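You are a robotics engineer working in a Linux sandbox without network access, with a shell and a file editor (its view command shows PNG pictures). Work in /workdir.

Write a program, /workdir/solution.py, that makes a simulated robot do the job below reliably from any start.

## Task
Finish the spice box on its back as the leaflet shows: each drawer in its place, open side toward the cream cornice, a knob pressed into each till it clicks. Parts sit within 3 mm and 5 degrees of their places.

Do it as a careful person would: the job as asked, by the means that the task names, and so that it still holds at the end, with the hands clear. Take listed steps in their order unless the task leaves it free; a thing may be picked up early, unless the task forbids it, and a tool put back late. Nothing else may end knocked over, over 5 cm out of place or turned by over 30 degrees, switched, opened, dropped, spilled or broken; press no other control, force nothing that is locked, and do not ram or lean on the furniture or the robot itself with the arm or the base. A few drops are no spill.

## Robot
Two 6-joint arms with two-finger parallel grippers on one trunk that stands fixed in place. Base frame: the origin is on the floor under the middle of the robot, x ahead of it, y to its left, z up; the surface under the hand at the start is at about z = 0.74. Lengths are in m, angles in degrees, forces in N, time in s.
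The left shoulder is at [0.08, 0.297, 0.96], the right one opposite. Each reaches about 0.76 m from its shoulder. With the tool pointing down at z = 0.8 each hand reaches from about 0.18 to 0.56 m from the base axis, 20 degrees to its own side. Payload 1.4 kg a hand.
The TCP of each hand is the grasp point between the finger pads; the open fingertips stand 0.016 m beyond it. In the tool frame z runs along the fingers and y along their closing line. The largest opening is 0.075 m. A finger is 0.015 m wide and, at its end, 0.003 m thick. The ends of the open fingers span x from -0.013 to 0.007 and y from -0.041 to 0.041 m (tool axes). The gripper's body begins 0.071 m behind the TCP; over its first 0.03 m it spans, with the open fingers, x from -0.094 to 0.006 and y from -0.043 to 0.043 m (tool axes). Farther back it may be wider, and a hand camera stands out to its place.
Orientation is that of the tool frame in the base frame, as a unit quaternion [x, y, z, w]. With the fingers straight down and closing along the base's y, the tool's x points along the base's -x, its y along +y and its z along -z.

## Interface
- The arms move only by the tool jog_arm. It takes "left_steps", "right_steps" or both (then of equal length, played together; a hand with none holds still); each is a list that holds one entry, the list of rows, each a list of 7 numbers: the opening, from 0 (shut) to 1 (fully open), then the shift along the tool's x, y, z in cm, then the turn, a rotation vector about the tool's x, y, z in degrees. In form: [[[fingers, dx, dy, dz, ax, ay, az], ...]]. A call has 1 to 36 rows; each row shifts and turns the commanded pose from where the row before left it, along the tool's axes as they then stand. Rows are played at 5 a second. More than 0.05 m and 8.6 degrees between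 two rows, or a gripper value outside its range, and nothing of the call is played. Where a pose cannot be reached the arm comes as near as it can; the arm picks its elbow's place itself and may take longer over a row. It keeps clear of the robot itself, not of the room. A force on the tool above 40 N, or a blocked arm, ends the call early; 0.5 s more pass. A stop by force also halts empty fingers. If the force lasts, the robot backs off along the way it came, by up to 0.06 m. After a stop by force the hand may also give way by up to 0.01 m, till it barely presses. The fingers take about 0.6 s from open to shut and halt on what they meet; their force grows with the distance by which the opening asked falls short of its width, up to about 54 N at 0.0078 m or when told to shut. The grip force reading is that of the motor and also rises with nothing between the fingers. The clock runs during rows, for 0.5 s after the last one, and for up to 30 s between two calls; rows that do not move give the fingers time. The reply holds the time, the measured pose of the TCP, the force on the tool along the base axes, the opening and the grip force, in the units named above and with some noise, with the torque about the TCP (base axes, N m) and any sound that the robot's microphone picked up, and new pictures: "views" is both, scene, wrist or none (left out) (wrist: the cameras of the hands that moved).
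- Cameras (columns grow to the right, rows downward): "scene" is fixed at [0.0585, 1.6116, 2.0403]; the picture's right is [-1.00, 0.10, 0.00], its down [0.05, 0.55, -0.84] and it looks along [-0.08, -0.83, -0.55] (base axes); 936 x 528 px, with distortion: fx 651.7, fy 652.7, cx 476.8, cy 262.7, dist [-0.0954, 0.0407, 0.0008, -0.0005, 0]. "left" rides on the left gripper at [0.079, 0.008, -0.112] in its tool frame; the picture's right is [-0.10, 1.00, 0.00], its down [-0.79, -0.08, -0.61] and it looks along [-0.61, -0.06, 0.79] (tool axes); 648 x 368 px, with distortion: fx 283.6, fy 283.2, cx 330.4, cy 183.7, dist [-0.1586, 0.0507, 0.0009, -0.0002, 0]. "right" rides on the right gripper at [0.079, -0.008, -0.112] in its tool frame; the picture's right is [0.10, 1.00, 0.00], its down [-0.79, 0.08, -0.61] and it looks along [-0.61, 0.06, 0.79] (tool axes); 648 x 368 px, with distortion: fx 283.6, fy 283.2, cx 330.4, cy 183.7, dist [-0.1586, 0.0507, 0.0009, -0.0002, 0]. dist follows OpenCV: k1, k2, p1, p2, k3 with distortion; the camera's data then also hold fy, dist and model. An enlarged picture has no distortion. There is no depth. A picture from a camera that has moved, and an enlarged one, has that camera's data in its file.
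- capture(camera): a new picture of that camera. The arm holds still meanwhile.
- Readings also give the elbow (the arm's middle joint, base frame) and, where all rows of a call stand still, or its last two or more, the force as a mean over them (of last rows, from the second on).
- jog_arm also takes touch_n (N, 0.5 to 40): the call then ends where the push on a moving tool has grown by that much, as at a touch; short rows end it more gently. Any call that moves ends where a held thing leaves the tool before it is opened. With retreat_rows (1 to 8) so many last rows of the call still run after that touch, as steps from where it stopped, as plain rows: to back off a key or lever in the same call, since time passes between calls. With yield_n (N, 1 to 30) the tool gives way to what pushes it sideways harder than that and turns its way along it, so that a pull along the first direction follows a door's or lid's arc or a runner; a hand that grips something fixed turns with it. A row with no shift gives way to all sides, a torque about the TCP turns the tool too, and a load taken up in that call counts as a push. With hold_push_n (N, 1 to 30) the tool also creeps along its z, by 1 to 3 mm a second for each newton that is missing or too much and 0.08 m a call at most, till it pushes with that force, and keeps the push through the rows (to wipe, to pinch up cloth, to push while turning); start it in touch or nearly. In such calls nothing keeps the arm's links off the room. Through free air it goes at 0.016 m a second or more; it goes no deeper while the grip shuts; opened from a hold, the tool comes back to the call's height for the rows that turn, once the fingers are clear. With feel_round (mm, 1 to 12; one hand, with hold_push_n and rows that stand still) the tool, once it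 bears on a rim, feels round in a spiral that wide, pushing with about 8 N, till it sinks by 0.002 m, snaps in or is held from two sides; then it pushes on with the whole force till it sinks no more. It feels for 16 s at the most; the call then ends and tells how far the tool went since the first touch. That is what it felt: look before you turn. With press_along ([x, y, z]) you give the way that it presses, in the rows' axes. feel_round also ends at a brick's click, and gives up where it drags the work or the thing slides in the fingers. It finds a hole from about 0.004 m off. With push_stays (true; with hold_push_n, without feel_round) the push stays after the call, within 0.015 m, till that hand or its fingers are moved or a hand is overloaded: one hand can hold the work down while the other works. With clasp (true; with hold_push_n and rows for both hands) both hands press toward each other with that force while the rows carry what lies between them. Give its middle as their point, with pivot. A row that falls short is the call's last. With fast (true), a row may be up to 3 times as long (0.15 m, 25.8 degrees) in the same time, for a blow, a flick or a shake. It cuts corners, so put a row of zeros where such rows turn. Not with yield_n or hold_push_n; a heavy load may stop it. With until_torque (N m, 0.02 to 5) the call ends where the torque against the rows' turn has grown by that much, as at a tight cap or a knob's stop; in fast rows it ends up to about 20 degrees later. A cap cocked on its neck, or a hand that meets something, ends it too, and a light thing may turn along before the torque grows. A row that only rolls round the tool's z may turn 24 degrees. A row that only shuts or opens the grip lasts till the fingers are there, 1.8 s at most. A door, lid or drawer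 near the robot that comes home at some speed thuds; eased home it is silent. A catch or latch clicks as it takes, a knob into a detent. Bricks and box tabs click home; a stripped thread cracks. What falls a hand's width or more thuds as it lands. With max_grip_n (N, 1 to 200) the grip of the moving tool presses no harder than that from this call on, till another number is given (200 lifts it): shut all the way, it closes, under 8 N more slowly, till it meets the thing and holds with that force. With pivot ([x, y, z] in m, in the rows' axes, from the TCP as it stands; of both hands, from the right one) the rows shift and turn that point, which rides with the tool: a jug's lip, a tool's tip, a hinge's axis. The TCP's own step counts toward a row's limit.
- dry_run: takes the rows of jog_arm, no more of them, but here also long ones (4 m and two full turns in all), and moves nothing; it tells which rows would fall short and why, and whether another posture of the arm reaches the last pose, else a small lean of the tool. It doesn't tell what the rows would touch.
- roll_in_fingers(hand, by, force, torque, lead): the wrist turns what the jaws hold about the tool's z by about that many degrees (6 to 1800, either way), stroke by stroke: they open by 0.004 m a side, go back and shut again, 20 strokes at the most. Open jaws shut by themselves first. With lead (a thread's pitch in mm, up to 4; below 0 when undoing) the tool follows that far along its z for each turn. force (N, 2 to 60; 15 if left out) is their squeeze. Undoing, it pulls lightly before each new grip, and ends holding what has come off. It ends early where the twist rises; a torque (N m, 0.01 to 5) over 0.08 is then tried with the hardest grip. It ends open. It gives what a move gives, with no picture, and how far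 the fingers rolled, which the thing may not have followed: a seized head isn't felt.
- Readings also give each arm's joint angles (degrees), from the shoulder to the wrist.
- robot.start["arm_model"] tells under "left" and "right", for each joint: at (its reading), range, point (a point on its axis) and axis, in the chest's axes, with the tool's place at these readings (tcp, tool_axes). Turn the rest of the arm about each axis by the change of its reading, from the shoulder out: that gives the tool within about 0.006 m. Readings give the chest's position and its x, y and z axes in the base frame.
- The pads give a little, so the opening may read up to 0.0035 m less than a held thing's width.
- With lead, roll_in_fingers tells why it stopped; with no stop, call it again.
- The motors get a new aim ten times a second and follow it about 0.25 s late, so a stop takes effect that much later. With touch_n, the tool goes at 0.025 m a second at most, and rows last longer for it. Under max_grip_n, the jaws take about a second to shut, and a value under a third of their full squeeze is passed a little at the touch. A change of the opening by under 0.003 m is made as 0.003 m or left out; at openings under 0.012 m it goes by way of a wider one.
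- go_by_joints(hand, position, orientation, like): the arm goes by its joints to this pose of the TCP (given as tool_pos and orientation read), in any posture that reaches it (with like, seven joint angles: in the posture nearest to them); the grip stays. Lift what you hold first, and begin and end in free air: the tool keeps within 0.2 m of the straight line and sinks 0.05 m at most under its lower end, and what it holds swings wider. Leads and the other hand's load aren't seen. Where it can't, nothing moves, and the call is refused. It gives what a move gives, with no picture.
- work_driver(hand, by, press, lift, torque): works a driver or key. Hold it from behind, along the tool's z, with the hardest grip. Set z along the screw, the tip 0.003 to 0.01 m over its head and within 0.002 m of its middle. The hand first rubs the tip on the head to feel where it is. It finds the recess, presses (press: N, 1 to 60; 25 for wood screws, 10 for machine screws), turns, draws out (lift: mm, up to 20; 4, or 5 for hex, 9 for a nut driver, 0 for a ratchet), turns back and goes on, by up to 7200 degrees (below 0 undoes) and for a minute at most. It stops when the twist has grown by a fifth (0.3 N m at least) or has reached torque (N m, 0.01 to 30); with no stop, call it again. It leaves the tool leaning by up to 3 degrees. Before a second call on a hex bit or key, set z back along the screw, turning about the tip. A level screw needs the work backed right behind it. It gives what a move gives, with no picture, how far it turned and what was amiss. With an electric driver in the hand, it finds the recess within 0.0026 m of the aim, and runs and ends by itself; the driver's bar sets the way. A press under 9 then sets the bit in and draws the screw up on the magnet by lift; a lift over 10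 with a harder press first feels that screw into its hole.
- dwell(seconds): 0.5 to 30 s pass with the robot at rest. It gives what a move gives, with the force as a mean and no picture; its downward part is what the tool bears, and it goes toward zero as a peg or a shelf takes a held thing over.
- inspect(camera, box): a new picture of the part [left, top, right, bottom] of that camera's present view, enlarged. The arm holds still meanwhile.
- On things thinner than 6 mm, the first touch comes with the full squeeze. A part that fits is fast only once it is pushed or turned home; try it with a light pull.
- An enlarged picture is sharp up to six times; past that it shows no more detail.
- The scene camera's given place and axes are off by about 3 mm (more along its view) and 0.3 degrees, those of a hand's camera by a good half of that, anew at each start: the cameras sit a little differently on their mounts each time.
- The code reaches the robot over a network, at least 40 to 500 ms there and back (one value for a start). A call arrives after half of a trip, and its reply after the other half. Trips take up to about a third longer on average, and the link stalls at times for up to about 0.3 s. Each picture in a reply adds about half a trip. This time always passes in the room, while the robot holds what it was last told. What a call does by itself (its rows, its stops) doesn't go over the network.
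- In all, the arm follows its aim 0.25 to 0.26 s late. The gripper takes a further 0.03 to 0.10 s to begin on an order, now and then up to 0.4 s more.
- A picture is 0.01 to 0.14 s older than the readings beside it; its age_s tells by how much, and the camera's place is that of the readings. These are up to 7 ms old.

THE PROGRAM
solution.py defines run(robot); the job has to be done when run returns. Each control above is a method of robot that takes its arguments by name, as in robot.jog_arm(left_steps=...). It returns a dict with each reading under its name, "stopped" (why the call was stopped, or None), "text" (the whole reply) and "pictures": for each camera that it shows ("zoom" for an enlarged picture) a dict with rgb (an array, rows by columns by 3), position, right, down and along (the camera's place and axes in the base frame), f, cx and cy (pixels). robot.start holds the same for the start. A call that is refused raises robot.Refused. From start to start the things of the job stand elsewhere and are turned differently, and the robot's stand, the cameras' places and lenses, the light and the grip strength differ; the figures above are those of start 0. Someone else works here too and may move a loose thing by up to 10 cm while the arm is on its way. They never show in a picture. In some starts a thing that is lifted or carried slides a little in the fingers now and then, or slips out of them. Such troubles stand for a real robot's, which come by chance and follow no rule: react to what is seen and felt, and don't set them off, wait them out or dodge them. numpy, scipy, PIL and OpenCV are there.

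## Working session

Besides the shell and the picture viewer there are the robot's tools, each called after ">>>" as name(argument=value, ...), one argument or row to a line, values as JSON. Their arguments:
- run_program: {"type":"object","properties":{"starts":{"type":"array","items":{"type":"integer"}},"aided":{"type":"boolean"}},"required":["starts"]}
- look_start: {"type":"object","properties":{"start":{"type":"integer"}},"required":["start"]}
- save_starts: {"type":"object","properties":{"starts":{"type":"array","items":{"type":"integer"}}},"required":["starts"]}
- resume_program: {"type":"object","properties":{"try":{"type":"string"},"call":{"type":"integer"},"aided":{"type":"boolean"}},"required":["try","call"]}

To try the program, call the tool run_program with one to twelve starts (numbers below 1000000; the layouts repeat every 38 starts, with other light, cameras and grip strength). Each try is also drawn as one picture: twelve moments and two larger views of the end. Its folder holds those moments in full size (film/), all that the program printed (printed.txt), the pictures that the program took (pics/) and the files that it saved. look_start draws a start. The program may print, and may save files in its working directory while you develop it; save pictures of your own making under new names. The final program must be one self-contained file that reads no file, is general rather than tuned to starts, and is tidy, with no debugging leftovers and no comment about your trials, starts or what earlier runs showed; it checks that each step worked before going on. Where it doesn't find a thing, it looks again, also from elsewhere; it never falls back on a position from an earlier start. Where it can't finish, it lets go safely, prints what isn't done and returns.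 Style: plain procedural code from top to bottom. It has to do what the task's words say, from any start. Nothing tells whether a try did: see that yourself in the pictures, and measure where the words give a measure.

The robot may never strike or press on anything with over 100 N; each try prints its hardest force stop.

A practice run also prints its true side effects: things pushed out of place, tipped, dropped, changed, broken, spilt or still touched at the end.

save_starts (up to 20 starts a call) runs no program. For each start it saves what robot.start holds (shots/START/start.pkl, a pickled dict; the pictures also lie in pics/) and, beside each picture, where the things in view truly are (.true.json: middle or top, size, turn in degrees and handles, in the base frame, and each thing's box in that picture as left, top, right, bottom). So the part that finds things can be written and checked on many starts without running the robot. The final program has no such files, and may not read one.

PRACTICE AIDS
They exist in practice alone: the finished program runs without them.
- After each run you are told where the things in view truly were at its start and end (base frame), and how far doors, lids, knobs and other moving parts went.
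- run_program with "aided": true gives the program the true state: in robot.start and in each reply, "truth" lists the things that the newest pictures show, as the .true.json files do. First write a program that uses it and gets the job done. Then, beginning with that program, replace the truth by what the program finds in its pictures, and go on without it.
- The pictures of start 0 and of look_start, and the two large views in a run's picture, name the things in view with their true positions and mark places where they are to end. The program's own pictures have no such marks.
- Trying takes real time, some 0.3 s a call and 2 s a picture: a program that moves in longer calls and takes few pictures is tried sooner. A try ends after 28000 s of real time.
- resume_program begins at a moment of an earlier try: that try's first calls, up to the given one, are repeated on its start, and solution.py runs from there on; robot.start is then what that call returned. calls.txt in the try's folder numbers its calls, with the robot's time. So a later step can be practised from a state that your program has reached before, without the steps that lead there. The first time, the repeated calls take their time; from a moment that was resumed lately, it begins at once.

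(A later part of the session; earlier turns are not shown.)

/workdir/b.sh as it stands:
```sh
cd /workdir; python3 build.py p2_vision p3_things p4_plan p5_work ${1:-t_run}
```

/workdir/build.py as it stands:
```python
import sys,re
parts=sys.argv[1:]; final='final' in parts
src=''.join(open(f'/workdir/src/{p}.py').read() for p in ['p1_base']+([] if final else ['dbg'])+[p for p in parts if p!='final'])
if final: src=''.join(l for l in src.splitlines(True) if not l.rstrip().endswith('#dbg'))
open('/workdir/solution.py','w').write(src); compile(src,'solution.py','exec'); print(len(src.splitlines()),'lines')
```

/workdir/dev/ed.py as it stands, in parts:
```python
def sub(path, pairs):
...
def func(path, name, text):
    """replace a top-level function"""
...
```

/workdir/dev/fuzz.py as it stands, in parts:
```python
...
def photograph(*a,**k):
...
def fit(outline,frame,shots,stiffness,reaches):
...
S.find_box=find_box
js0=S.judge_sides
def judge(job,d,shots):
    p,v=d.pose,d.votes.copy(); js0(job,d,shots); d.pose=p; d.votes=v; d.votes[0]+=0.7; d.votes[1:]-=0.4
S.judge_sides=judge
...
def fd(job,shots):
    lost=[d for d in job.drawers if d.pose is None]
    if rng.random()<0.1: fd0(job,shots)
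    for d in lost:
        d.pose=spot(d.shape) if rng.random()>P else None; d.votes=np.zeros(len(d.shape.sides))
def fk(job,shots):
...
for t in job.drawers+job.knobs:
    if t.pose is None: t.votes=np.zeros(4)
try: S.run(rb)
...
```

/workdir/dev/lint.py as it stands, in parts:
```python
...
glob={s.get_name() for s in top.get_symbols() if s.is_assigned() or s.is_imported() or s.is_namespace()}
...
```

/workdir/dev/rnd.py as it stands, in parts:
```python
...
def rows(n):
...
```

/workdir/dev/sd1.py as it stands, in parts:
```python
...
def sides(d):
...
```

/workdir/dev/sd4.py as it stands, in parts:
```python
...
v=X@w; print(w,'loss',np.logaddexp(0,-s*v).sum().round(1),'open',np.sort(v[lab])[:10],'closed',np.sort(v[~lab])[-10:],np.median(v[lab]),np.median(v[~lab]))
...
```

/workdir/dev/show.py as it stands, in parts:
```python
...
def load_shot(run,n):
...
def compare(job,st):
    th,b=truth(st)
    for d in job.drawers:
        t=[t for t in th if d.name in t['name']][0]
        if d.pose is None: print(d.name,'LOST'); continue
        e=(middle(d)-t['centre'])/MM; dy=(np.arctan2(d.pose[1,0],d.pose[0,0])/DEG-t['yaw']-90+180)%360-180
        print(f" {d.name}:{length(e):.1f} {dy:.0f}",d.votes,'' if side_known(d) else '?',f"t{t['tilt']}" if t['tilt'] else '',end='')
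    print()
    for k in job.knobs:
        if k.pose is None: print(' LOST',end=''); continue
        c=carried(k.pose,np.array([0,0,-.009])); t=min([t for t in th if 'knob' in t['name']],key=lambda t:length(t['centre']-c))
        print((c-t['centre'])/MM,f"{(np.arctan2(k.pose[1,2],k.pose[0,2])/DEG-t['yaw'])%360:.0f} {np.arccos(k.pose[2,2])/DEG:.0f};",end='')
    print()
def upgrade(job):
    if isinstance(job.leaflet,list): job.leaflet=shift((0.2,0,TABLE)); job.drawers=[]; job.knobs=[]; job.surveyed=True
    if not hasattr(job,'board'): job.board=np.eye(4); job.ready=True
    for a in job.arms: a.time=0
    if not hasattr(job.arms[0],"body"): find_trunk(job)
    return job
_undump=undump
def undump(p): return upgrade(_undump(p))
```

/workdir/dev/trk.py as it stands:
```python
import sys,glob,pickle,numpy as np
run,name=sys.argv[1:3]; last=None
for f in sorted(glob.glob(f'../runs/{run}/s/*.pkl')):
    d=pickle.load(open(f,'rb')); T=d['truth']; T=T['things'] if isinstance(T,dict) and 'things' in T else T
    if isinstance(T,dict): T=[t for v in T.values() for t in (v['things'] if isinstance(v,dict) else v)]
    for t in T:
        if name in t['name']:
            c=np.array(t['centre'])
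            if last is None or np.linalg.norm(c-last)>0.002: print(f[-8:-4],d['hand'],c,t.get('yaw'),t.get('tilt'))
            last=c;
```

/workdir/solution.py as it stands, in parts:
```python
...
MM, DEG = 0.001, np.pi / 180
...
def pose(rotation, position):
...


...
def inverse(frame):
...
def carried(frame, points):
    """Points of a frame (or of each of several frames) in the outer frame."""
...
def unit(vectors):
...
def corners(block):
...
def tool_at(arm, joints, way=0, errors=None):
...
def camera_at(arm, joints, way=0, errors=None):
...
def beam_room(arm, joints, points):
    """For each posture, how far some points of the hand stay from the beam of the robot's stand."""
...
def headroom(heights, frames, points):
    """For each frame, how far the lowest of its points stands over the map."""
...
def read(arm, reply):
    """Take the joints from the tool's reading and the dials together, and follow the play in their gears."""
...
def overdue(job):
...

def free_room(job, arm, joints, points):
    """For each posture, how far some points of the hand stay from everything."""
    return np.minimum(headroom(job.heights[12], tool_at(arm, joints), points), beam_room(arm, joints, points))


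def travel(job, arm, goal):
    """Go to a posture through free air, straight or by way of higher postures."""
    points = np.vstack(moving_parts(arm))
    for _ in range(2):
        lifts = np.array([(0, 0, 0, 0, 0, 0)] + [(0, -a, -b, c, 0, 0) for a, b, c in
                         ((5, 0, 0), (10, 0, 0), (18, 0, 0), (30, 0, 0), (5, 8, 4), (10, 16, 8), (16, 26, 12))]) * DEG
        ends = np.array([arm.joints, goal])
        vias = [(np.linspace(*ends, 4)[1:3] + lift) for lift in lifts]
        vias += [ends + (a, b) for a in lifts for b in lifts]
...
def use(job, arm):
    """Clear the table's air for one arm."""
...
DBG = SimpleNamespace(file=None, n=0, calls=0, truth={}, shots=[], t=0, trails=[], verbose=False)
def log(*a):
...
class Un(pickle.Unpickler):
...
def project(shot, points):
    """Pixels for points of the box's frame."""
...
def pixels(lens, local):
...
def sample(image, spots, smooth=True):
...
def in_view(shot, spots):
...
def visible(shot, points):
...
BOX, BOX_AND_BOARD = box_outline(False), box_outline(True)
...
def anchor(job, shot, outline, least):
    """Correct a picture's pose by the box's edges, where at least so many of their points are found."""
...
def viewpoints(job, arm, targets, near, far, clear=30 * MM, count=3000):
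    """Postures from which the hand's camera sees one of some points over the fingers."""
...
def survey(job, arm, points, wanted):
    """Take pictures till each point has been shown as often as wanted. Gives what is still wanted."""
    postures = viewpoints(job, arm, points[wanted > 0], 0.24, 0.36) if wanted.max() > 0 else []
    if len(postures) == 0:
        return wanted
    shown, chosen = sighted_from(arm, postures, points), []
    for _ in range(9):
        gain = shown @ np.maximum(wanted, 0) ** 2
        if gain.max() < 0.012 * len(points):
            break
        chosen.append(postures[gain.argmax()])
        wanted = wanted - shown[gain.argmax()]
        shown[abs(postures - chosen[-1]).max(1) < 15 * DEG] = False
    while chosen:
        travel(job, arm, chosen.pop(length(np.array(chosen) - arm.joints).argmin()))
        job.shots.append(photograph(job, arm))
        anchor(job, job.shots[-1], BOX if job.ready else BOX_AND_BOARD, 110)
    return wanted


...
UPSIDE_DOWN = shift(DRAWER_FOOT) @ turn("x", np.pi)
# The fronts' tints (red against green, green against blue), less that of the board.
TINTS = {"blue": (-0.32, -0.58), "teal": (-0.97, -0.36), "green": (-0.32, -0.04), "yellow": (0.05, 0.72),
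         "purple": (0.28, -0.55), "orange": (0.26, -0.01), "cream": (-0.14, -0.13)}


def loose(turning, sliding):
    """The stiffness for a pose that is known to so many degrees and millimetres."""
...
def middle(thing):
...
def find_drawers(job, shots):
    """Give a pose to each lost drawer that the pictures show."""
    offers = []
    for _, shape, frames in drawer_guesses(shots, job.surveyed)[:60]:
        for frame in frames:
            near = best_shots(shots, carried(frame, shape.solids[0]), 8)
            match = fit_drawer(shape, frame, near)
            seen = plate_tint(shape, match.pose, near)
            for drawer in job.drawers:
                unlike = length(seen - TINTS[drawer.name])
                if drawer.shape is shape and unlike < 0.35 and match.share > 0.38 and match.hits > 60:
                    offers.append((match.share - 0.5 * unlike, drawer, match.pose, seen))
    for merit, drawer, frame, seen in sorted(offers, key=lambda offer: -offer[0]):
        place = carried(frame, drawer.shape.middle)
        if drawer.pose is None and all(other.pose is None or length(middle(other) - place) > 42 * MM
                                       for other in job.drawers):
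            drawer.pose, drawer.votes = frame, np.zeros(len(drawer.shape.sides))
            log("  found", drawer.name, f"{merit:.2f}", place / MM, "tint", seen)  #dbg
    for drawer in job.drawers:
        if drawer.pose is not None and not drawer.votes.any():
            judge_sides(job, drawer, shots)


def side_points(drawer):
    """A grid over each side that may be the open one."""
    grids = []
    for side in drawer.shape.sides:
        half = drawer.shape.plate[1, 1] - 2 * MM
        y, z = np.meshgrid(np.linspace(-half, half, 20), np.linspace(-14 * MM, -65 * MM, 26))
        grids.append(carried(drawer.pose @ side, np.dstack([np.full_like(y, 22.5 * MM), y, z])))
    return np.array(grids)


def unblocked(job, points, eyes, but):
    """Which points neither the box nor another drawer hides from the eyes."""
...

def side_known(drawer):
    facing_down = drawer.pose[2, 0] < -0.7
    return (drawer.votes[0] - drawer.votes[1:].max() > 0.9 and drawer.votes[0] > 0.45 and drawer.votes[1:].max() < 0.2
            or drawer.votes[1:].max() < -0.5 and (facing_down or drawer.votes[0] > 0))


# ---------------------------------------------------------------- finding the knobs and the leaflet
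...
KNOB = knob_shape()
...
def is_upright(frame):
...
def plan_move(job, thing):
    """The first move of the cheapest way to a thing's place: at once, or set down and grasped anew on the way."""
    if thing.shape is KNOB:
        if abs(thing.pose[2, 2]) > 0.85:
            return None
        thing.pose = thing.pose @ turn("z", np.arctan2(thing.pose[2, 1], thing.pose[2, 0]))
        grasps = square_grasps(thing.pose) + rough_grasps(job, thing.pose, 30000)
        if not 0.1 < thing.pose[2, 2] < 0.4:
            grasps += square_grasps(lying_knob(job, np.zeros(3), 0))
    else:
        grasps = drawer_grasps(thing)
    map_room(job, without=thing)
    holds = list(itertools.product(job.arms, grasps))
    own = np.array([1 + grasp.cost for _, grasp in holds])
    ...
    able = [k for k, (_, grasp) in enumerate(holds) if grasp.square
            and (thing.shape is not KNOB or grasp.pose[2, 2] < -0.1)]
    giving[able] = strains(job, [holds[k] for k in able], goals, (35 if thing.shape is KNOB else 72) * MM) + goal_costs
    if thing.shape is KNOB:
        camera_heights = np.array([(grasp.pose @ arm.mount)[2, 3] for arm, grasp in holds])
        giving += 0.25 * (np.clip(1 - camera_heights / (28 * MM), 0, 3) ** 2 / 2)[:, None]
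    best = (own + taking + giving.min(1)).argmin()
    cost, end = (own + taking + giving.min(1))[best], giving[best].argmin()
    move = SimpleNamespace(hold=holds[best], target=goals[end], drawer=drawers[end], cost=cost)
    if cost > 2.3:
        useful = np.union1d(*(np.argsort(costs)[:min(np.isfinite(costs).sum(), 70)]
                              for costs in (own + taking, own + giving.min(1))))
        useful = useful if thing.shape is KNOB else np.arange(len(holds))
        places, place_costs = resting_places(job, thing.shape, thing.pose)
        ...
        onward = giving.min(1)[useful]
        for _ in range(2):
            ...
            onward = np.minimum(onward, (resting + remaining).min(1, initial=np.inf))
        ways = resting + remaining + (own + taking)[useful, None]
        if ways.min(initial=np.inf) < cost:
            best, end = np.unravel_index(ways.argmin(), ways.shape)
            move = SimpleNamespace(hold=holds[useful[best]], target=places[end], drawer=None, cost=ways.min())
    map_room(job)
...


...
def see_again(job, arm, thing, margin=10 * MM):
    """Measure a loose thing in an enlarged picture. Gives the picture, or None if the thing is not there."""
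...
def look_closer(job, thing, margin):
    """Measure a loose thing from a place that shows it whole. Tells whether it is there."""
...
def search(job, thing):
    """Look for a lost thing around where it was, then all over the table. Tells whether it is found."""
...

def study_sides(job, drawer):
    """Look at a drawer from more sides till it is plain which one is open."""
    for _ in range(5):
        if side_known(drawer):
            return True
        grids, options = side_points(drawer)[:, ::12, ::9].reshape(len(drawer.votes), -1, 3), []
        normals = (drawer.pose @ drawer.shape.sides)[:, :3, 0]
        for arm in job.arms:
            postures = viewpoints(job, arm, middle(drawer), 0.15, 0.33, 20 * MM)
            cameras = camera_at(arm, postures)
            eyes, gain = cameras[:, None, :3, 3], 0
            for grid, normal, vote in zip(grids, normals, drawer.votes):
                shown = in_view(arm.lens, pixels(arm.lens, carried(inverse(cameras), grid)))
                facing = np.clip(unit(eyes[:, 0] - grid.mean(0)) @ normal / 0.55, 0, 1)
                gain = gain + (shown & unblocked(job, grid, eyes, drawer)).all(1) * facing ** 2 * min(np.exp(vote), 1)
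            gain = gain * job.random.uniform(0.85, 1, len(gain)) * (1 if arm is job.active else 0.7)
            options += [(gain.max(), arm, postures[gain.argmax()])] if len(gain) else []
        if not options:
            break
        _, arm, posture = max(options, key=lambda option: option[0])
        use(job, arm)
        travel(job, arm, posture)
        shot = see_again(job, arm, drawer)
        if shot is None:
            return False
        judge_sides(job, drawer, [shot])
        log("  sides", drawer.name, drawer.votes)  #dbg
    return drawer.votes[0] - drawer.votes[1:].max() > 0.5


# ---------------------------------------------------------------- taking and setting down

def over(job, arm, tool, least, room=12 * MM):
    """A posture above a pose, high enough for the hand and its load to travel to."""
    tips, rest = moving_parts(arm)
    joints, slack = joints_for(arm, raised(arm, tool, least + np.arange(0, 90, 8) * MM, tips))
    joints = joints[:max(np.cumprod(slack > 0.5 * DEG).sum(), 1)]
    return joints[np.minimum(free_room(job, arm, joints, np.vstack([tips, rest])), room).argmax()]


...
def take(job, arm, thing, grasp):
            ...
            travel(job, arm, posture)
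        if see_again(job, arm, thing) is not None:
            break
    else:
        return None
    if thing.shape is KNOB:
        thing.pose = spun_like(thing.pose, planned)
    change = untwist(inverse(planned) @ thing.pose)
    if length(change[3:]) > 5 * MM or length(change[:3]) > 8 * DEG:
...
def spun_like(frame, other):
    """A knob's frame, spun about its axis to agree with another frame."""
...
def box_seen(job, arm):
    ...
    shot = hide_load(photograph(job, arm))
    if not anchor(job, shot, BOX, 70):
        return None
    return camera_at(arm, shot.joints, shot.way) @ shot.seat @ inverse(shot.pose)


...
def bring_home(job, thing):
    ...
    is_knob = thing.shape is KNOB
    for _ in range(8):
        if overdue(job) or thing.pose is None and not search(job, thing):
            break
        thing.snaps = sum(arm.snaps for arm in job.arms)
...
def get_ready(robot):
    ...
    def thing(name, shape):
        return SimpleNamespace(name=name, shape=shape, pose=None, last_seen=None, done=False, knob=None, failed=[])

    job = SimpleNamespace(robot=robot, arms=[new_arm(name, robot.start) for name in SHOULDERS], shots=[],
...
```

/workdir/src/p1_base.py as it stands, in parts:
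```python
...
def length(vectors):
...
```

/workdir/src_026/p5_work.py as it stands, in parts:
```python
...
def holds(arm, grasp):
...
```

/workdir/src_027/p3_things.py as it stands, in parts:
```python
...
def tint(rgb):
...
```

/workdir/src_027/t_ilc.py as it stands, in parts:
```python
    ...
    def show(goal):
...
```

View /workdir/v/a.png

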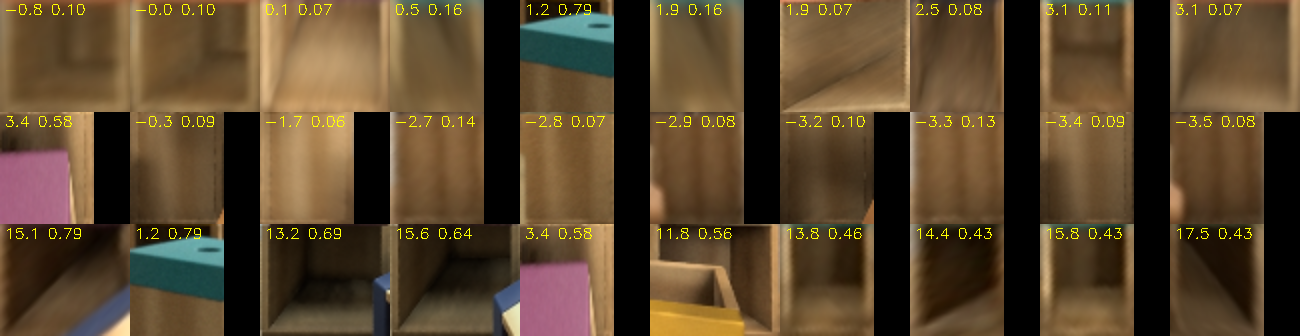

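```bash
cd /workdir/dev; cat > sd5.py <<'EOF'
from sd4 import *
def foreign(o,br,th):
    rgb=cv2.blur(o.patch.astype(np.float32),(5,5))[5:-3,3:-3]; t=tint(rgb)-o.d['tint']
    return ((length(t-(0.04,0.08))>th)&(rgb.max(-1)>br)).mean()
for br in (40,60,80):
  for th in (0.2,0.24):
    for fr in (0.03,):
        f=np.array([foreign(o,br,th)>fr for o in G])
        bad=[o for o in B if (o.k>0 and o.v>1) or (o.k==0 and o.v<-2)]
        print(br,th,fr,'open rejected',f[lab].mean().round(3),'closed rejected',f[~lab].mean().round(3),'bad caught',sum(foreign(o,br,th)>fr for o in bad),len(bad),'worst closed left',v[~lab&~f].max().round(1))
bad=[o for o in bad if foreign(o,60,0.2)<=0.03]
print([(o.d['name'][:5],round(o.v,1),round(o.blocked,2),round(o.share,2)) for o in bad])
EOF
python3 sd5.py | tail -8
```

```text
[0.06 0.26 0.26 0.26 0.26 0.27 0.3  0.35 0.35 0.36 0.4  0.46 0.46 0.46 0.52 0.66 0.72]
40 0.2 0.03 open rejected 0.356 closed rejected 0.071 bad caught 21 22 worst closed left -0.3
40 0.24 0.03 open rejected 0.285 closed rejected 0.026 bad caught 21 22 worst closed left -0.3
60 0.2 0.03 open rejected 0.117 closed rejected 0.071 bad caught 21 22 worst closed left -0.3
60 0.24 0.03 open rejected 0.077 closed rejected 0.021 bad caught 21 22 worst closed left -0.3
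80 0.2 0.03 open rejected 0.023 closed rejected 0.063 bad caught 21 22 worst closed left -0.3
80 0.24 0.03 open rejected 0.013 closed rejected 0.018 bad caught 21 22 worst closed left -0.3
[('green', np.float64(-7.2), np.float64(1.0), np.float64(0.45))]
```

```bash
cd /workdir/dev; cat > e28b.py <<'EOF'
from ed import *
func('p1_base','free_room','''
def free_room(job, arm, joints, points):
    """For each posture, how far some points of the hand stay from everything.

    While there are loose drawers, which someone may move, all room below their tops counts as scant.
    """
    tools = tool_at(arm, joints)
    room = np.minimum(headroom(job.heights[12], tools, points), beam_room(arm, joints, points))
    if all(drawer.done for drawer in job.drawers):
        return room
    lowest = (tools[:, 2, :3] @ points.T).min(1) + tools[:, 2, 3]
    return np.minimum(room, np.interp(lowest, (-0.08, 0, 1), (6 * MM, 12 * MM, 1)))
''')
sub('p3_things',[("""         "purple": (0.28, -0.55), "orange": (0.26, -0.01), "cream": (-0.14, -0.13)}
""","""         "purple": (0.28, -0.55), "orange": (0.26, -0.01), "cream": (-0.14, -0.13), "wood": (0.04, 0.08)}
"""),
("# The fronts' tints (red","# The tints of the fronts and of bare wood (red"),
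("""            drawer.pose, drawer.votes = frame, np.zeros(len(drawer.shape.sides))
            log("  found", drawer.name, f"{merit:.2f}", place / MM, "tint", seen)  #dbg
    for drawer in job.drawers:
        if drawer.pose is not None and not drawer.votes.any():
            judge_sides(job, drawer, shots)
""","""            drawer.pose, drawer.votes = frame, np.zeros((len(drawer.shape.sides), 2))
            log("  found", drawer.name, f"{merit:.2f}", place / MM, "tint", seen)  #dbg
    for drawer in job.drawers:
        if drawer.pose is not None and not drawer.votes.any():
            judge_sides(job, drawer, shots)
    watch(job, shots)
""")])
func('p3_things','side_points','''
def refit(drawer, shot):
    return fit(drawer.shape.outline, drawer.pose, [shot], loose(1.5, 3), (5, 3, 2, 2))


def watch(job, shots):
    """Mark each loose drawer that the latest good picture of its place does not show."""
    for shot, drawer in itertools.product(shots, job.drawers):
        if drawer.pose is not None and not drawer.done and drawer.alarms < 2:
            points, eye = carried(drawer.pose, corners(drawer.shape.plate)), shot.pose[:3, 3]
            if (visible(shot, points) & unblocked(job, points, eye, drawer) & (length(points - eye) < 0.37)).all():
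                drawer.missed = refit(drawer, shot).share < 0.3
                if drawer.missed: log("  MISSED", drawer.name, shot.id)  #dbg


def side_grids(shape, frame):
    """A grid of millimetres over each side of a drawer that may be the open one, from the front down."""
    y, z = np.meshgrid(np.arange(-shape.plate[1, 1], shape.plate[1, 1] + MM / 2, MM), np.arange(-12, -68, -1) * MM)
    return np.array([carried(frame @ side, np.dstack([np.full_like(y, 22.9 * MM), y, z])) for side in shape.sides])
''')
func('p3_things','judge_sides','''
def openness(rgb):
    """From -1 for a wall, which shows only its grain, to 1 for an opening: shaded corners, a light foot and rims."""
    shade = cv2.GaussianBlur(np.log(rgb.mean(-1) + 6), (0, 0), 0.7)
    inner = shade[3:53, 5:-5] - shade[3:53, 5:-5].mean(0)
    rough = np.log(abs(inner - inner.mean(1)[:, None]).mean() + 0.001)
    foot = np.median(inner[-15:].mean(0) - inner[:15].mean(0))
    rim = max(np.median(rows[:, 1:3].mean(1) - rows[:, 5:8].mean(1)) for rows in (shade[6:45], shade[6:45, ::-1]))
    return np.clip(0.58 * rough + 0.93 * foot + 1.8 * rim + 1.22, -1, 1)


def beliefs(drawer):
    return drawer.votes[:, 0] / (drawer.votes[:, 1] + 0.4)


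def judge_sides(job, drawer, shots):
    """Let each clear view of a side vote on whether it is open, and turn the drawer's frame to the likeliest."""
    for shot in shots:
        match, eye = refit(drawer, shot), shot.pose[:3, 3]
        for k, grid in enumerate(side_grids(drawer.shape, match.pose)[:4 * (match.share > 0.35)]):
            points, away = grid[1::6, 1::4].reshape(-1, 3), eye - grid.mean((0, 1))
            facing = unit(away) @ (match.pose @ drawer.shape.sides[k])[:3, 0]
            quality = min(facing / 0.45, 1) * min(0.2 * shot.zoom ** 0.5 / length(away), 1) * (facing > 0.25)
            rgb = sample(shot.rgb, project(shot, grid)).astype(np.float32)
            soft = cv2.blur(rgb, (5, 5))[5:-3, 3:-3]
            foreign = (length(tint(soft) - shot.arm.board_tint - TINTS["wood"]) > 0.24) & (soft.max(-1) > 80)
            if (quality > 0.3 and foreign.mean() < 0.03
                    and (visible(shot, points) & unblocked(job, points, eye, drawer)).all()):
                drawer.votes[k] += quality * openness(rgb), quality
    best = beliefs(drawer).argmax()
    drawer.pose, drawer.votes = drawer.pose @ drawer.shape.sides[best], np.roll(drawer.votes, -best, 0)
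    log("  sides", drawer.name, best, beliefs(drawer))  #dbg
''')
func('p3_things','side_known','''
def side_known(drawer):
    """Whether the open side has been seen, or all the others have been seen to be walls."""
    first, other = beliefs(drawer)[0], beliefs(drawer)[1:].max()
    return first > 0.4 and other < 0.1 or first > -0.15 and other < -0.4
''')
func('p5_work','study_sides','''
def study_sides(job, drawer):
    """Look at a drawer from more sides till it is plain which one is open. Tells whether it is still there."""
    for _ in range(4):
        if side_known(drawer) and (beliefs(drawer)[0] > 0.15 or drawer.pose[2, 0] < -0.7):
            break
        grids, options = side_grids(drawer.shape, drawer.pose)[:, 1::18, 1::11].reshape(len(drawer.votes), -1, 3), []
        normals, interest = (drawer.pose @ drawer.shape.sides)[:, :3, 0], np.minimum(np.exp(4 * beliefs(drawer)), 1)
        for arm in job.arms:
            postures = viewpoints(job, arm, middle(drawer), 0.15, 0.33, 15 * MM)
            cameras = camera_at(arm, postures)
            eyes, gain = cameras[:, None, :3, 3], 0
            for grid, normal, weight in zip(grids, normals, interest):
                shown = in_view(arm.lens, pixels(arm.lens, carried(inverse(cameras), grid)))
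                facing = np.clip(unit(eyes[:, 0] - grid.mean(0)) @ normal / 0.55, 0, 1)
                gain = gain + (shown & unblocked(job, grid, eyes, drawer)).all(1) * facing ** 2 * weight
            gain = gain * job.random.uniform(0.85, 1, len(gain)) * (1 if arm is job.active else 0.7)
            options += [(gain.max(), arm, postures[gain.argmax()])] if gain.max(initial=0) > 0.12 else []
        if not options:
            break
        _, arm, posture = max(options, key=lambda option: option[0])
        use(job, arm)
        travel(job, arm, posture)
        shot = see_again(job, arm, drawer)
        if shot is None:
            return False
        judge_sides(job, drawer, [shot])
    return True


def check_others(job, thing):
    """Make sure of the other loose drawers that are lost or were missed in a picture, lest a hand run into one."""
    for drawer in job.drawers:
        if drawer is not thing and not drawer.done and drawer.alarms < 2 and (drawer.missed or drawer.pose is None):
            drawer.alarms += 1
            if drawer.pose is None or not look_closer(job, drawer, 14 * MM):
                search(job, drawer)
        drawer.missed = False
''')
sub('p5_work',[("""        if see_again(job, arm, thing) is not None:
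            break
    else:
        return None
    if thing.shape is KNOB:
        thing.pose = spun_like(thing.pose, planned)
""","""        shot = see_again(job, arm, thing)
        if shot is not None:
            break
    else:
        return None
    if thing.shape is KNOB:
        thing.pose = spun_like(thing.pose, planned)
    else:
        known, whole = side_known(thing), photograph(job, arm)
        judge_sides(job, thing, [shot])
        watch(job, [whole])
        if known and not side_known(thing) or any(other.missed for other in job.drawers if other is not thing):
            return None
"""),
("""    if not anchor(job, shot, BOX, 70):
        return None
    return camera_at""","""    if not anchor(job, shot, BOX, 70):
        return None
    watch(job, [shot])
    return camera_at"""),
("""    for _ in range(8):
        if overdue(job) or thing.pose is None and not search(job, thing):
""","""    for _ in range(9):
        check_others(job, thing)
        if overdue(job) or thing.pose is None and not search(job, thing):
"""),
("""        return SimpleNamespace(name=name, shape=shape, pose=None, last_seen=None, done=False, knob=None, failed=[])
""","""        return SimpleNamespace(name=name, shape=shape, pose=None, last_seen=None, done=False, knob=None, failed=[],
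                               missed=False, alarms=0)
""")])
sub('p4_plan',[("""    move = SimpleNamespace(hold=holds[best], target=goals[end], drawer=drawers[end], cost=cost)
    if cost > 2.3:
""","""    unsure = thing.shape is not KNOB and not side_known(thing)
    move = SimpleNamespace(hold=holds[best], target=goals[end], drawer=drawers[end], cost=np.inf if unsure else cost)
    if move.cost > 2.3:
"""),
("""        ways = resting + remaining + (own + taking)[useful, None]
        if ways.min(initial=np.inf) < cost:
""","""        ways = resting + (2 * places[:, 0, 0] + 2 if unsure else remaining) + (own + taking)[useful, None]
        if ways.min(initial=np.inf) < move.cost:
"""),
('''    """The first move of the cheapest way to a thing's place: at once, or set down and grasped anew on the way."""
''','''    """The first move of the cheapest way to a thing's place: at once, or set down and grasped anew on the way.

    A drawer whose open side is in doubt is set down with the likeliest side toward the robot, to be looked at.
    """
''')])
EOF
python3 e28b.py; cd ..; bash b.sh p6_run; cd dev; python3 lint.py
python3 - <<'EOF'
s=open('show.py').read()
s=s.replace("    for a in job.arms: a.time=0\n","    for a in job.arms: a.time=0\n    for t in job.drawers+job.knobs:\n        if not hasattr(t,'missed'):\n            t.missed=False; t.alarms=0\n            if hasattr(t,'votes'): t.votes=np.c_[t.votes,abs(t.votes)]\n")
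open('show.py','w').write(s)
s=open('fuzz.py').read()
s=s.replace("d.votes[0]+=0.7; d.votes[1:]-=0.4","d.votes[0]+=(0.5*(rng.random()>3*P)-0.2*(rng.random()<P),0.5); d.votes[1:]+=(-0.3*(rng.random()>3*P),0.4)")
s=s.replace("d.votes=np.zeros(len(d.shape.sides))","d.votes=np.zeros((len(d.shape.sides),2))").replace("t.votes=np.zeros(4)","t.votes=np.zeros((4,2))")
open('fuzz.py','w').write(s)
EOF
cat > sd6.py <<'EOF'
# judge the sides anew on all stored surveys
from show import *
import solution as S
S.DBG.file=open('/dev/null','w')
for run in sorted(glob.glob('../runs/02[567]_start*'))[int(sys.argv[1])::2]:
    job=undump(run+'/ready.pkl'); T={}
    for s in job.shots:
        for t in pickle.load(open(f'{run}/s/{s.id:04d}.pkl','rb'))['truth']: T[t['name']]=t
    line=run[8:]
    for d in job.drawers:
        if d.pose is None: line+=f' {d.name}:LOST'; continue
        old=d.pose; d.votes=np.zeros((len(d.shape.sides),2)); judge_sides(job,d,job.shots)
        t=[t for n,t in T.items() if d.name in n and 'drawer' in n]
        dy=(np.arctan2(d.pose[1,0],d.pose[0,0])/DEG-t[0]['yaw']-90+180)%360-180 if t else 999
        up=is_upright(d.pose); sure=side_known(d) and beliefs(d)[0]>0.15
        if not up or not sure or abs(dy)>20: line+=f"\n   {d.name} {'up' if up else 'LYING '+str(d.pose[2,:3].round(1))} known {side_known(d)} dy {dy:.0f} same {np.allclose(old,d.pose)} {beliefs(d)}"
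    watch(job,job.shots); line+=' missed '+str([d.name for d in job.drawers if d.missed])
    print(line,flush=True)
EOF
(python3 sd6.py 0 > /tmp/a0 2>&1 & python3 sd6.py 1 > /tmp/a1 2>&1; wait); cat /tmp/a0 /tmp/a1
```

```text
2352 lines
unused local step in lattice
unused local back in error_slopes
unused local opening in hand_parts
unused local side in hand_parts
unused local ends in travel
unused local job in trace
unused local __init__ in Counted
unused local __getattr__ in Counted
unused local job in keep
unused local persistent_id in Pk
unused local s in persistent_id
unused local persistent_load in Un
unused local s in persistent_load
unused local ring in rectangle
unused local points in best_shots
unused local frame in side_grids
unused local y in side_grids
unused local z in side_grids
unused local grid in odd_spots
unused local inward in find_leaflet
unused local points in find_leaflet
unused local tool in square_grasps
unused local spins in goals_for
unused local arm in plan_move
unused local eye in lambda
unused local eye in lambda
unused local thing in get_ready
unused globals {'run', 'undump'}
long 525 150
025_start0
   teal up known True dy 0 same True [ 0.   -0.71 -0.89 -0.71]
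   yellow up known True dy 0 same True [ 0.   -0.77 -0.84 -0.43]
   purple up known True dy -0 same True [ 0.   -0.61]
   orange up known True dy -1 same True [ 0.   -0.65] missed []
025_start19
   blue up known False dy 0 same True [ 0.    0.   -0.21 -0.82] yellow:LOST
   orange up known False dy -0 same True [ 0.   -0.33]
   cream up known True dy -0 same True [ 0.   -0.72] missed []
025_start3
   green up known False dy -1 same True [ 0.   -0.62  0.   -0.75]
   yellow up known False dy -91 same True [ 0.    0.   -0.8  -0.48]
   orange up known True dy 0 same True [ 0.   -0.82] missed []
025_start5
   teal up known True dy -0 same True [ 0.   -0.82 -0.82 -0.49]
   yellow LYING [ 0. -1.  0.] known False dy -130 same True [ 0.    0.   -0.71 -0.86] purple:LOST missed []
026_start0
   teal up known True dy 0 same True [ 0.   -0.58 -0.9  -0.71]
   yellow up known True dy -0 same True [ 0.   -0.52 -0.85 -0.43]
   purple up known False dy -1 same True [0. 0.]
   orange up known False dy -1 same True [0. 0.] missed []
026_start19
   blue up known False dy -0 same True [ 0.    0.   -0.25 -0.79] yellow:LOST
   orange up known False dy -0 same True [0. 0.]
   cream up known True dy 0 same True [ 0.   -0.72] missed []
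026_start3
   teal up known False dy -90 same True [ 0.    0.   -0.76  0.  ]
   green up known False dy 0 same True [ 0.    0.    0.   -0.71]
   yellow up known False dy -91 same True [ 0.    0.   -0.8  -0.48]
   orange up known True dy 0 same True [ 0.   -0.82] missed []
026_start5
   teal up known False dy -1 same True [ 0.   -0.85 -0.78  0.  ]
   green up known False dy -0 same True [ 0.   0.   0.  -0.9]
   yellow LYING [-0. -1.  0.] known False dy -130 same True [ 0.    0.   -0.49 -0.88] missed []
027_start11
   yellow up known False dy -0 same True [ 0.   -0.69 -0.79  0.  ]
   cream up known True dy -1 same True [ 0.   -0.71] missed []
027_start16
   blue up known False dy 89 same True [ 0.   -0.75 -0.93  0.  ]
   yellow up known False dy -0 same True [ 0.   -0.59 -0.78  0.  ]
   purple LYING [ 1.  0. -0.] known True dy -95 same True [0.76 0.  ]
   cream up known True dy 0 same True [ 0.   -0.52] missed []
027_start21
   blue up known False dy -90 same True [ 0.    0.   -0.81  0.  ]
   teal up known False dy -0 same True [ 0.   -0.69 -0.85  0.  ]
   yellow LYING [ 1.   0.  -0.1] known True dy 179 same True [ 0.41  0.    0.   -0.46]
   purple up known False dy 3 same True [0. 0.] missed []
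027_start6
   yellow up known True dy 0 same True [ 0.   -0.76 -0.55 -0.8 ]
   purple up known True dy 1 same True [ 0.   -0.71]
   orange up known True dy -2 same True [ 0.   -0.81] missed []
025_start18
   yellow LYING [-1. -0.  0.] known False dy -30 same True [ 0.   -0.36 -0.84  0.  ]
   orange up known True dy -0 same True [ 0.   -0.81] missed []
025_start24
   blue up known False dy -0 same True [ 0.    0.   -0.57 -0.75]
   yellow up known True dy 0 same True [ 0.   -0.72 -0.86 -0.82]
   cream up known True dy -1 same True [ 0.   -0.65] missed []
025_start4
   blue up known False dy 89 same True [ 0.   -0.81 -0.56  0.  ]
   teal up known False dy 0 same True [ 0.09  0.   -0.69 -0.81]
   yellow up known True dy -0 same True [ 0.   -0.67 -0.65 -0.69]
   purple up known True dy -0 same True [ 0.   -0.85]
   cream up known False dy 0 same True [0. 0.] missed []
025_start7
   green up known False dy -0 same True [ 0.   -0.83 -0.69  0.  ]
   orange up known True dy 1 same True [ 0.   -0.81]
   cream up known True dy 1 same True [ 0.   -0.58] missed []
026_start18
   yellow LYING [-0. -1.  0.] known False dy -89 same True [ 0.    0.   -0.37 -0.84]
   orange up known True dy -0 same True [ 0.   -0.82] missed []
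026_start24
   blue up known False dy -1 same True [ 0.    0.   -0.58 -0.61]
   yellow up known False dy -0 same True [ 0.    0.   -0.88 -0.75]
   cream up known True dy -1 same True [ 0.   -0.65] missed []
026_start4
   blue up known False dy 90 same True [ 0.   -0.52  0.    0.  ]
   teal up known False dy 0 same True [ 0.12  0.   -0.71 -0.86]
   yellow up known True dy 0 same True [ 0.   -0.52 -0.76 -0.56]
   purple up known True dy -1 same True [ 0.   -0.81] missed []
026_start7
   green up known False dy 1 same True [ 0.   -0.86 -0.5   0.  ]
   cream up known True dy 1 same True [ 0.   -0.57] missed []
027_start13
   teal up known False dy 0 same True [ 0.   0.  -0.6  0. ]
   orange up known True dy 1 same True [ 0.   -0.77]
   cream LYING [ 1.  0. -0.] known False dy -178 same True [0.32 0.  ] missed []
027_start2
   green up known False dy -90 same True [ 0.    0.    0.   -0.58]
   yellow up known False dy 0 same True [ 0.    0.   -0.79  0.  ] missed []
027_start42
   blue up known False dy 90 same True [ 0.   -0.83  0.    0.  ]
   teal up known False dy 0 same True [ 0.26  0.   -0.68 -0.85]
   yellow up known True dy 1 same True [ 0.   -0.52 -0.8  -0.69]
   purple up known True dy -1 same True [ 0.   -0.85] missed []
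027_start9
   blue up known False dy -91 same True [ 0.    0.   -0.66 -0.75]
   yellow up known False dy 90 same True [ 0.   -0.85 -0.9   0.  ] missed []
```

```bash
cd /workdir/dev; python3 trk.py 027_start21 purple | head -20; grep -E "found|MOVE|LOST|RESULT" ../runs/027_start21/log.txt | head -30 | cut -c1-170; cat > wt2.py <<'EOF'
from show import *
import solution as S
S.DBG.file=open('/dev/null','w')
run='../runs/027_start21'; job=undump(run+'/ready.pkl'); d=[d for d in job.drawers if d.name=='purple'][0]
ready={s.id:s for s in job.shots}
for f in sorted(glob.glob(run+'/s/*.pkl')):
    k=int(f[-8:-4])
    if k>330: break
    if k in ready: s=ready[k]
    else: s=load_shot(run,k); s.arm=[a for a in job.arms if a.name==s.hand][0]
    pts=carried(d.pose,corners(d.shape.plate)); eye=s.pose[:3,3]
    v=visible(s,pts); u=unblocked(job,pts,eye,d)
    if v.mean()>0.2: print(k,s.arm.name,f'zoom {s.zoom:.1f} vis {v.mean():.2f} unbl {u.mean():.2f} dist {length(pts-eye).max():.2f} share {refit(d,s).share:.2f}',refit(d,s).hits)
EOF
python3 wt2.py
```

```text
0005 left [ 0.446 -0.374  0.784] -140.0 0
0064 right [ 0.366 -0.327  0.784] -143.0 0
0217 right [ 0.207 -0.423  0.782] -156.0 17
0223 right [ 0.204 -0.425  0.782] -156.0 10
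[68]   found cream 0.77 [-112.17  336.58  -40.51] tint [-0.15 -0.14]
[68]   found orange 0.76 [-17.99 209.19 -40.94] tint [ 0.24 -0.01]
[68]   found teal 0.67 [118.39 186.87 -40.99] tint [-0.99 -0.38]
[68]   found blue 0.64 [  -9.94 -164.99  -41.13] tint [-0.34 -0.62]
[68]   found green 0.63 [ 112.84 -200.31  -40.48] tint [-0.35 -0.08]
[68]   found yellow 0.53 [106.21 441.97 -61.88] tint [0.03 0.8 ]
[68]   found purple 0.47 [  30.58 -294.93  -40.37] tint [ 0.19 -0.49]
[72] MOVE blue right cost 1.15 to blue [  -8.29 -162.04   -6.64] [27.5 82.5 20. ] tilt 11.0 12.0 True 184.8
[115] RESULT blue True 298.5
[120] MOVE teal left cost 1.21 to teal [117.95 186.19  -6.39] [27.5 27.5 20. ] tilt 24.0 24.0 True 315.6
[147] RESULT teal True 375.0
[147] MOVE green right cost 1.43 to green [ 112.95 -200.63   -5.48] [ 27.5 -27.5  25. ] tilt 0.0 0.0 True 375.0
[175] RESULT green True 450.5
[175] MOVE yellow left cost 4.20 to None [124.71 471.62 -63.85] [-160.82  215.94  -53.  ] tilt 11.0 15.0 True 450.5
[199] MOVE yellow right cost 2.54 to None [-162.33  218.85  -53.32] [-150.   -332.31   -6.  ] tilt 49.0 40.0 True 516.6
[223] MOVE yellow right cost 1.06 to yellow [-151.65 -331.32   -7.73] [ 27.5 -82.5  20. ] tilt 0.0 0.0 True 601.8
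[247] RESULT yellow True 649.5
[249]   LOST purple
[290] RESULT purple False 753.7
[294] MOVE orange left cost 1.12 to orange [-13.44 208.93  -6.3 ] [-27.5   0.   16. ] tilt 24.0 24.0 True 777.5
[338] RESULT orange True 879.0
[340] MOVE cream left cost 1.56 to cream [-111.16  338.06   -5.7 ] [-27.5  -73.33  20.  ] tilt 47.0 48.0 True 885.2
[379] RESULT cream True 972.7
[411] RESULT purple False 1045.7
[443] RESULT purple False 1129.3
[443] MOVE knob left cost 1.06 to blue [ 25.72 320.98 -64.88] [27.5 82.5 14.5] tilt 48.0 29.0 True 1129.3
[567] RESULT knob True 1471.9
[567] MOVE knob right cost 1.04 to yellow [-86.06 240.26 -66.62] [ 27.5 -82.5  14.5] tilt 42.0 35.0 True 1471.9
[610] RESULT knob True 1570.3
[610] MOVE knob right cost 3.42 to None [-119.69   98.72  -65.18] [ -66.67 -304.62  -65.4 ] tilt 12.0 13.0 False 1570.3
7 left zoom 1.0 vis 0.88 unbl 1.00 dist 0.46 share 0.86 94
9 left zoom 1.0 vis 1.00 unbl 1.00 dist 0.56 share 0.72 125
11 left zoom 1.0 vis 1.00 unbl 1.00 dist 0.58 share 0.86 149
15 left zoom 1.0 vis 1.00 unbl 1.00 dist 0.63 share 0.79 138
19 left zoom 1.0 vis 0.50 unbl 1.00 dist 0.56 share 0.81 75
21 left zoom 1.0 vis 1.00 unbl 1.00 dist 0.49 share 0.84 147
23 left zoom 1.0 vis 0.75 unbl 1.00 dist 0.47 share 0.89 86
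29 left zoom 1.0 vis 0.50 unbl 1.00 dist 0.80 share 0.79 121
44 right zoom 1.0 vis 0.50 unbl 1.00 dist 0.56 share 0.91 90
54 right zoom 1.0 vis 0.75 unbl 1.00 dist 0.41 share 0.75 80
58 right zoom 1.0 vis 0.75 unbl 1.00 dist 0.25 share 0.75 82
60 right zoom 1.0 vis 0.25 unbl 1.00 dist 0.32 share 0.88 49
62 right zoom 1.0 vis 1.00 unbl 1.00 dist 0.27 share 0.91 159
64 right zoom 1.0 vis 0.50 unbl 1.00 dist 0.19 share 0.05 1
66 right zoom 1.0 vis 0.88 unbl 1.00 dist 0.24 share 0.02 3
68 right zoom 1.0 vis 0.75 unbl 1.00 dist 0.26 share 0.01 1
70 right zoom 2.3 vis 0.25 unbl 1.00 dist 0.27 share 0.12 6
133 left zoom 1.0 vis 0.50 unbl 1.00 dist 0.42 share 0.03 2
233 right zoom 1.0 vis 1.00 unbl 1.00 dist 0.34 share 0.04 7
246 right zoom 1.0 vis 0.50 unbl 1.00 dist 0.32 share 0.03 4
249 right zoom 2.7 vis 1.00 unbl 1.00 dist 0.34 share 0.04 5
251 right zoom 1.0 vis 0.75 unbl 1.00 dist 0.30 share 0.08 13
253 right zoom 1.0 vis 0.75 unbl 1.00 dist 0.34 share 0.15 20
255 right zoom 1.0 vis 0.75 unbl 1.00 dist 0.28 share 0.08 8
257 right zoom 1.0 vis 1.00 unbl 1.00 dist 0.31 share 0.04 7
263 right zoom 1.0 vis 0.50 unbl 1.00 dist 0.34 share 0.07 7
265 right zoom 1.0 vis 1.00 unbl 1.00 dist 0.34 share 0.09 16
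267 right zoom 1.0 vis 1.00 unbl 1.00 dist 0.26 share 0.06 9
269 right zoom 1.0 vis 1.00 unbl 1.00 dist 0.32 share 0.06 8
271 right zoom 1.0 vis 0.25 unbl 1.00 dist 0.21 share 0.00 0
273 right zoom 1.0 vis 0.25 unbl 1.00 dist 0.21 share 0.04 1
307 left zoom 1.0 vis 0.50 unbl 1.00 dist 0.49 share 0.19 13
323 left zoom 1.0 vis 0.75 unbl 1.00 dist 0.48 share 0.20 30
```

```bash
cd /workdir/dev; cat > e28c.py <<'EOF'
from ed import *
sub('p3_things',[("""            if (visible(shot, points) & unblocked(job, points, eye, drawer) & (length(points - eye) < 0.37)).all():
                drawer.missed = refit(drawer, shot).share < 0.3
""","""            plain = unblocked(job, points, eye, drawer) & (length(points - eye) < 0.38)
            if plain.all() and visible(shot, points).mean() > 0.7:
                drawer.missed = refit(drawer, shot).share < 0.25
""")])
EOF
python3 e28c.py; cd ..; bash b.sh p6_run; cd dev; (python3 sd6.py 0 > /tmp/a0 2>&1 & python3 sd6.py 1 > /tmp/a1 2>&1; wait); cat /tmp/a0 /tmp/a1 | grep -E "^0|missed \['" | grep -B1 "missed \['" | cut -c1-20,60-200;  (python3 fuzz.py 1 027_start21 0.1 2>&1 | tail -12 & python3 fuzz.py 2 027_start16 0.2 2>&1 | tail -12; wait); grep -cE "MISSED" /tmp/fz/log[12].txt; grep -hE "RESULT" /tmp/fz/log[12].txt | wc -l
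```

```text
2353 lines
027_start21
   purple up known Frple']
    hold = take(job, arm, thing, grasp)
  File "/workdir/dev/fuzz.py", line 73, in take
    rb.width=grasp.width; r=take0(job,arm,thing,grasp); rb.width=None; return r
                            ~~~~~^^^^^^^^^^^^^^^^^^^^^
  File "/workdir/solution.py", line 1812, in take
    watch(job, [whole])
    ~~~~~^^^^^^^^^^^^^^
  File "/workdir/solution.py", line 1124, in watch
    if drawer.missed: log("  MISSED", drawer.name, shot.id)  #dbg
                                                   ^^^^^^^
AttributeError: 'types.SimpleNamespace' object has no attribute 'id'
seed 1 done 218
    ~~~~~~~~~~~~~~~~~~~~~~~~~~~~~~~~~~~~~~~~~~~~~~~~~~~~~^^^^^^^^^^^^
  File "/workdir/dev/fuzz.py", line 102, in fd
    if rng.random()<0.1: fd0(job,shots)
                         ~~~^^^^^^^^^^^
  File "/workdir/solution.py", line 1109, in find_drawers
    watch(job, shots)
    ~~~~~^^^^^^^^^^^^
  File "/workdir/solution.py", line 1124, in watch
    if drawer.missed: log("  MISSED", drawer.name, shot.id)  #dbg
                                                   ^^^^^^^
AttributeError: 'types.SimpleNamespace' object has no attribute 'id'
seed 2 done 318
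/tmp/fz/log1.txt:0
/tmp/fz/log2.txt:0
4
```

```bash
cd /workdir/dev; cat > e28d.py <<'EOF'
from ed import *
sub('p5_work',[("""        check_others(job, thing)
        if overdue(job) or thing.pose is None and not search(job, thing):
            break
""","""        if overdue(job) or thing.pose is None and not search(job, thing):
            break
        check_others(job, thing)
""")])
sub('p3_things',[("drawer.name, shot.id)","drawer.name, getattr(shot, 'id', 0))")])
EOF
python3 e28d.py; cd ..; bash b.sh p6_run; cd dev; time (python3 fuzz.py 1 027_start21 0.1 2>&1 | tail -12 & python3 fuzz.py 2 027_start16 0.2 2>&1 | tail -12; wait); grep -cE "MISSED" /tmp/fz/log[12].txt; grep -hE "RESULT" /tmp/fz/log[12].txt | wc -l; grep -E "MOVE (blue|teal|green|yellow|purple|orange|cream)|tight" /tmp/fz/log1.txt | cut -c1-150 | head -30
```

```text
2353 lines
876 1283.4000000001547 301 MB 158 s cpu
seed 1 done 876
Not done: the teal drawer is not in its place.
1903 2986.5999999994747 429 MB 386 s cpu
seed 2 done 1903
/tmp/fz/log1.txt:3
/tmp/fz/log2.txt:11
33
[70] MOVE blue right cost 1.10 to blue [  -9.75 -165.3    -6.15] [27.5 82.5 20. ] tilt 11.0 12.0 True 4.400000000000001
[75] MOVE blue right cost 1.10 to blue [  -9.43 -165.49   -6.25] [27.5 82.5 20. ] tilt 11.0 12.0 True 10.799999999999994
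[102] MOVE teal left cost 1.21 to teal [118.26 187.09  -5.81] [27.5 27.5 20. ] tilt 24.0 24.0 True 51.60000000000019
[126] MOVE green right cost 1.43 to green [ 112.95 -200.63   -5.48] [ 27.5 -27.5  25. ] tilt 0.0 0.0 True 86.00000000000068
[174] MOVE yellow left cost 4.18 to None [ 84.62 471.67 -64.28] [-160.82  215.94  -53.  ] tilt 11.0 15.0 True 174.59999999999863
[193] MOVE yellow right cost 2.72 to None [ -68.44 -383.18  -75.8 ] [-139.18 -299.02  -53.  ] tilt 47.0 42.0 False 206.39999999999682
[198] MOVE yellow right cost 2.72 to None [ -68.24 -383.34  -75.63] [-139.18 -299.02  -53.  ] tilt 47.0 42.0 False 215.7999999999963
[215] MOVE yellow right cost 1.45 to yellow [-141.67 -292.18  -53.03] [ 27.5 -82.5  20. ] tilt 30.0 60.0 True 244.39999999999466
[220] MOVE yellow right cost 1.45 to yellow [-141.93 -292.36  -53.23] [ 27.5 -82.5  20. ] tilt 30.0 60.0 True 256.199999999994
[246] MOVE purple right cost 1.03 to purple [  38.78 -295.19   -5.26] [-27.5   73.33  16.  ] tilt 0.0 0.0 True 296.5999999999917
[285] MOVE orange right cost 2.76 to orange [  88.25 -367.59  -53.02] [-27.5   0.   30. ] tilt 14.0 75.0 True 359.19999999998817
[295]   tight route 0.010690618157386783 0.010012964547132932
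[332] MOVE cream right cost 3.01 to None [ -29.86 -387.95  -76.25] [ -85.57 -335.98  -53.  ] tilt 48.0 42.0 False 443.99999999998334
[348] MOVE cream right cost 1.58 to cream [ -87.96 -330.18  -53.18] [-27.5  -73.33  20.  ] tilt 41.0 48.0 True 463.9999999999822
[372] MOVE cream right cost 1.59 to None [   1.94 -354.72  -53.14] [-136.78 -334.31   -6.  ] tilt 50.0 40.0 True 506.3999999999798
[381] MOVE cream right cost 1.67 to cream [   1.97 -354.75  -53.35] [-27.5  -73.33  20.  ] tilt 42.0 48.0 True 516.7999999999805
[396] MOVE cream right cost 1.59 to cream [ -46.23 -306.55  -53.08] [-27.5  -73.33  20.  ] tilt 29.0 60.0 True 545.7999999999871
[480]   tight route 0.011987471804022792 0.02301252819597721
[482]   tight route 0.01629392229020596 0.018706077709794044
real	5m35.300s
user	8m57.459s
sys	0m7.588s
```

```bash
cd /workdir; rm -rf src_028; cp -r src src_028; bash b.sh p6_run; df -h /workdir | tail -1; du -sh runs
```

```text
2353 lines
/dev/vda        252G   11G   71G  13% /
8.7G	runs
```

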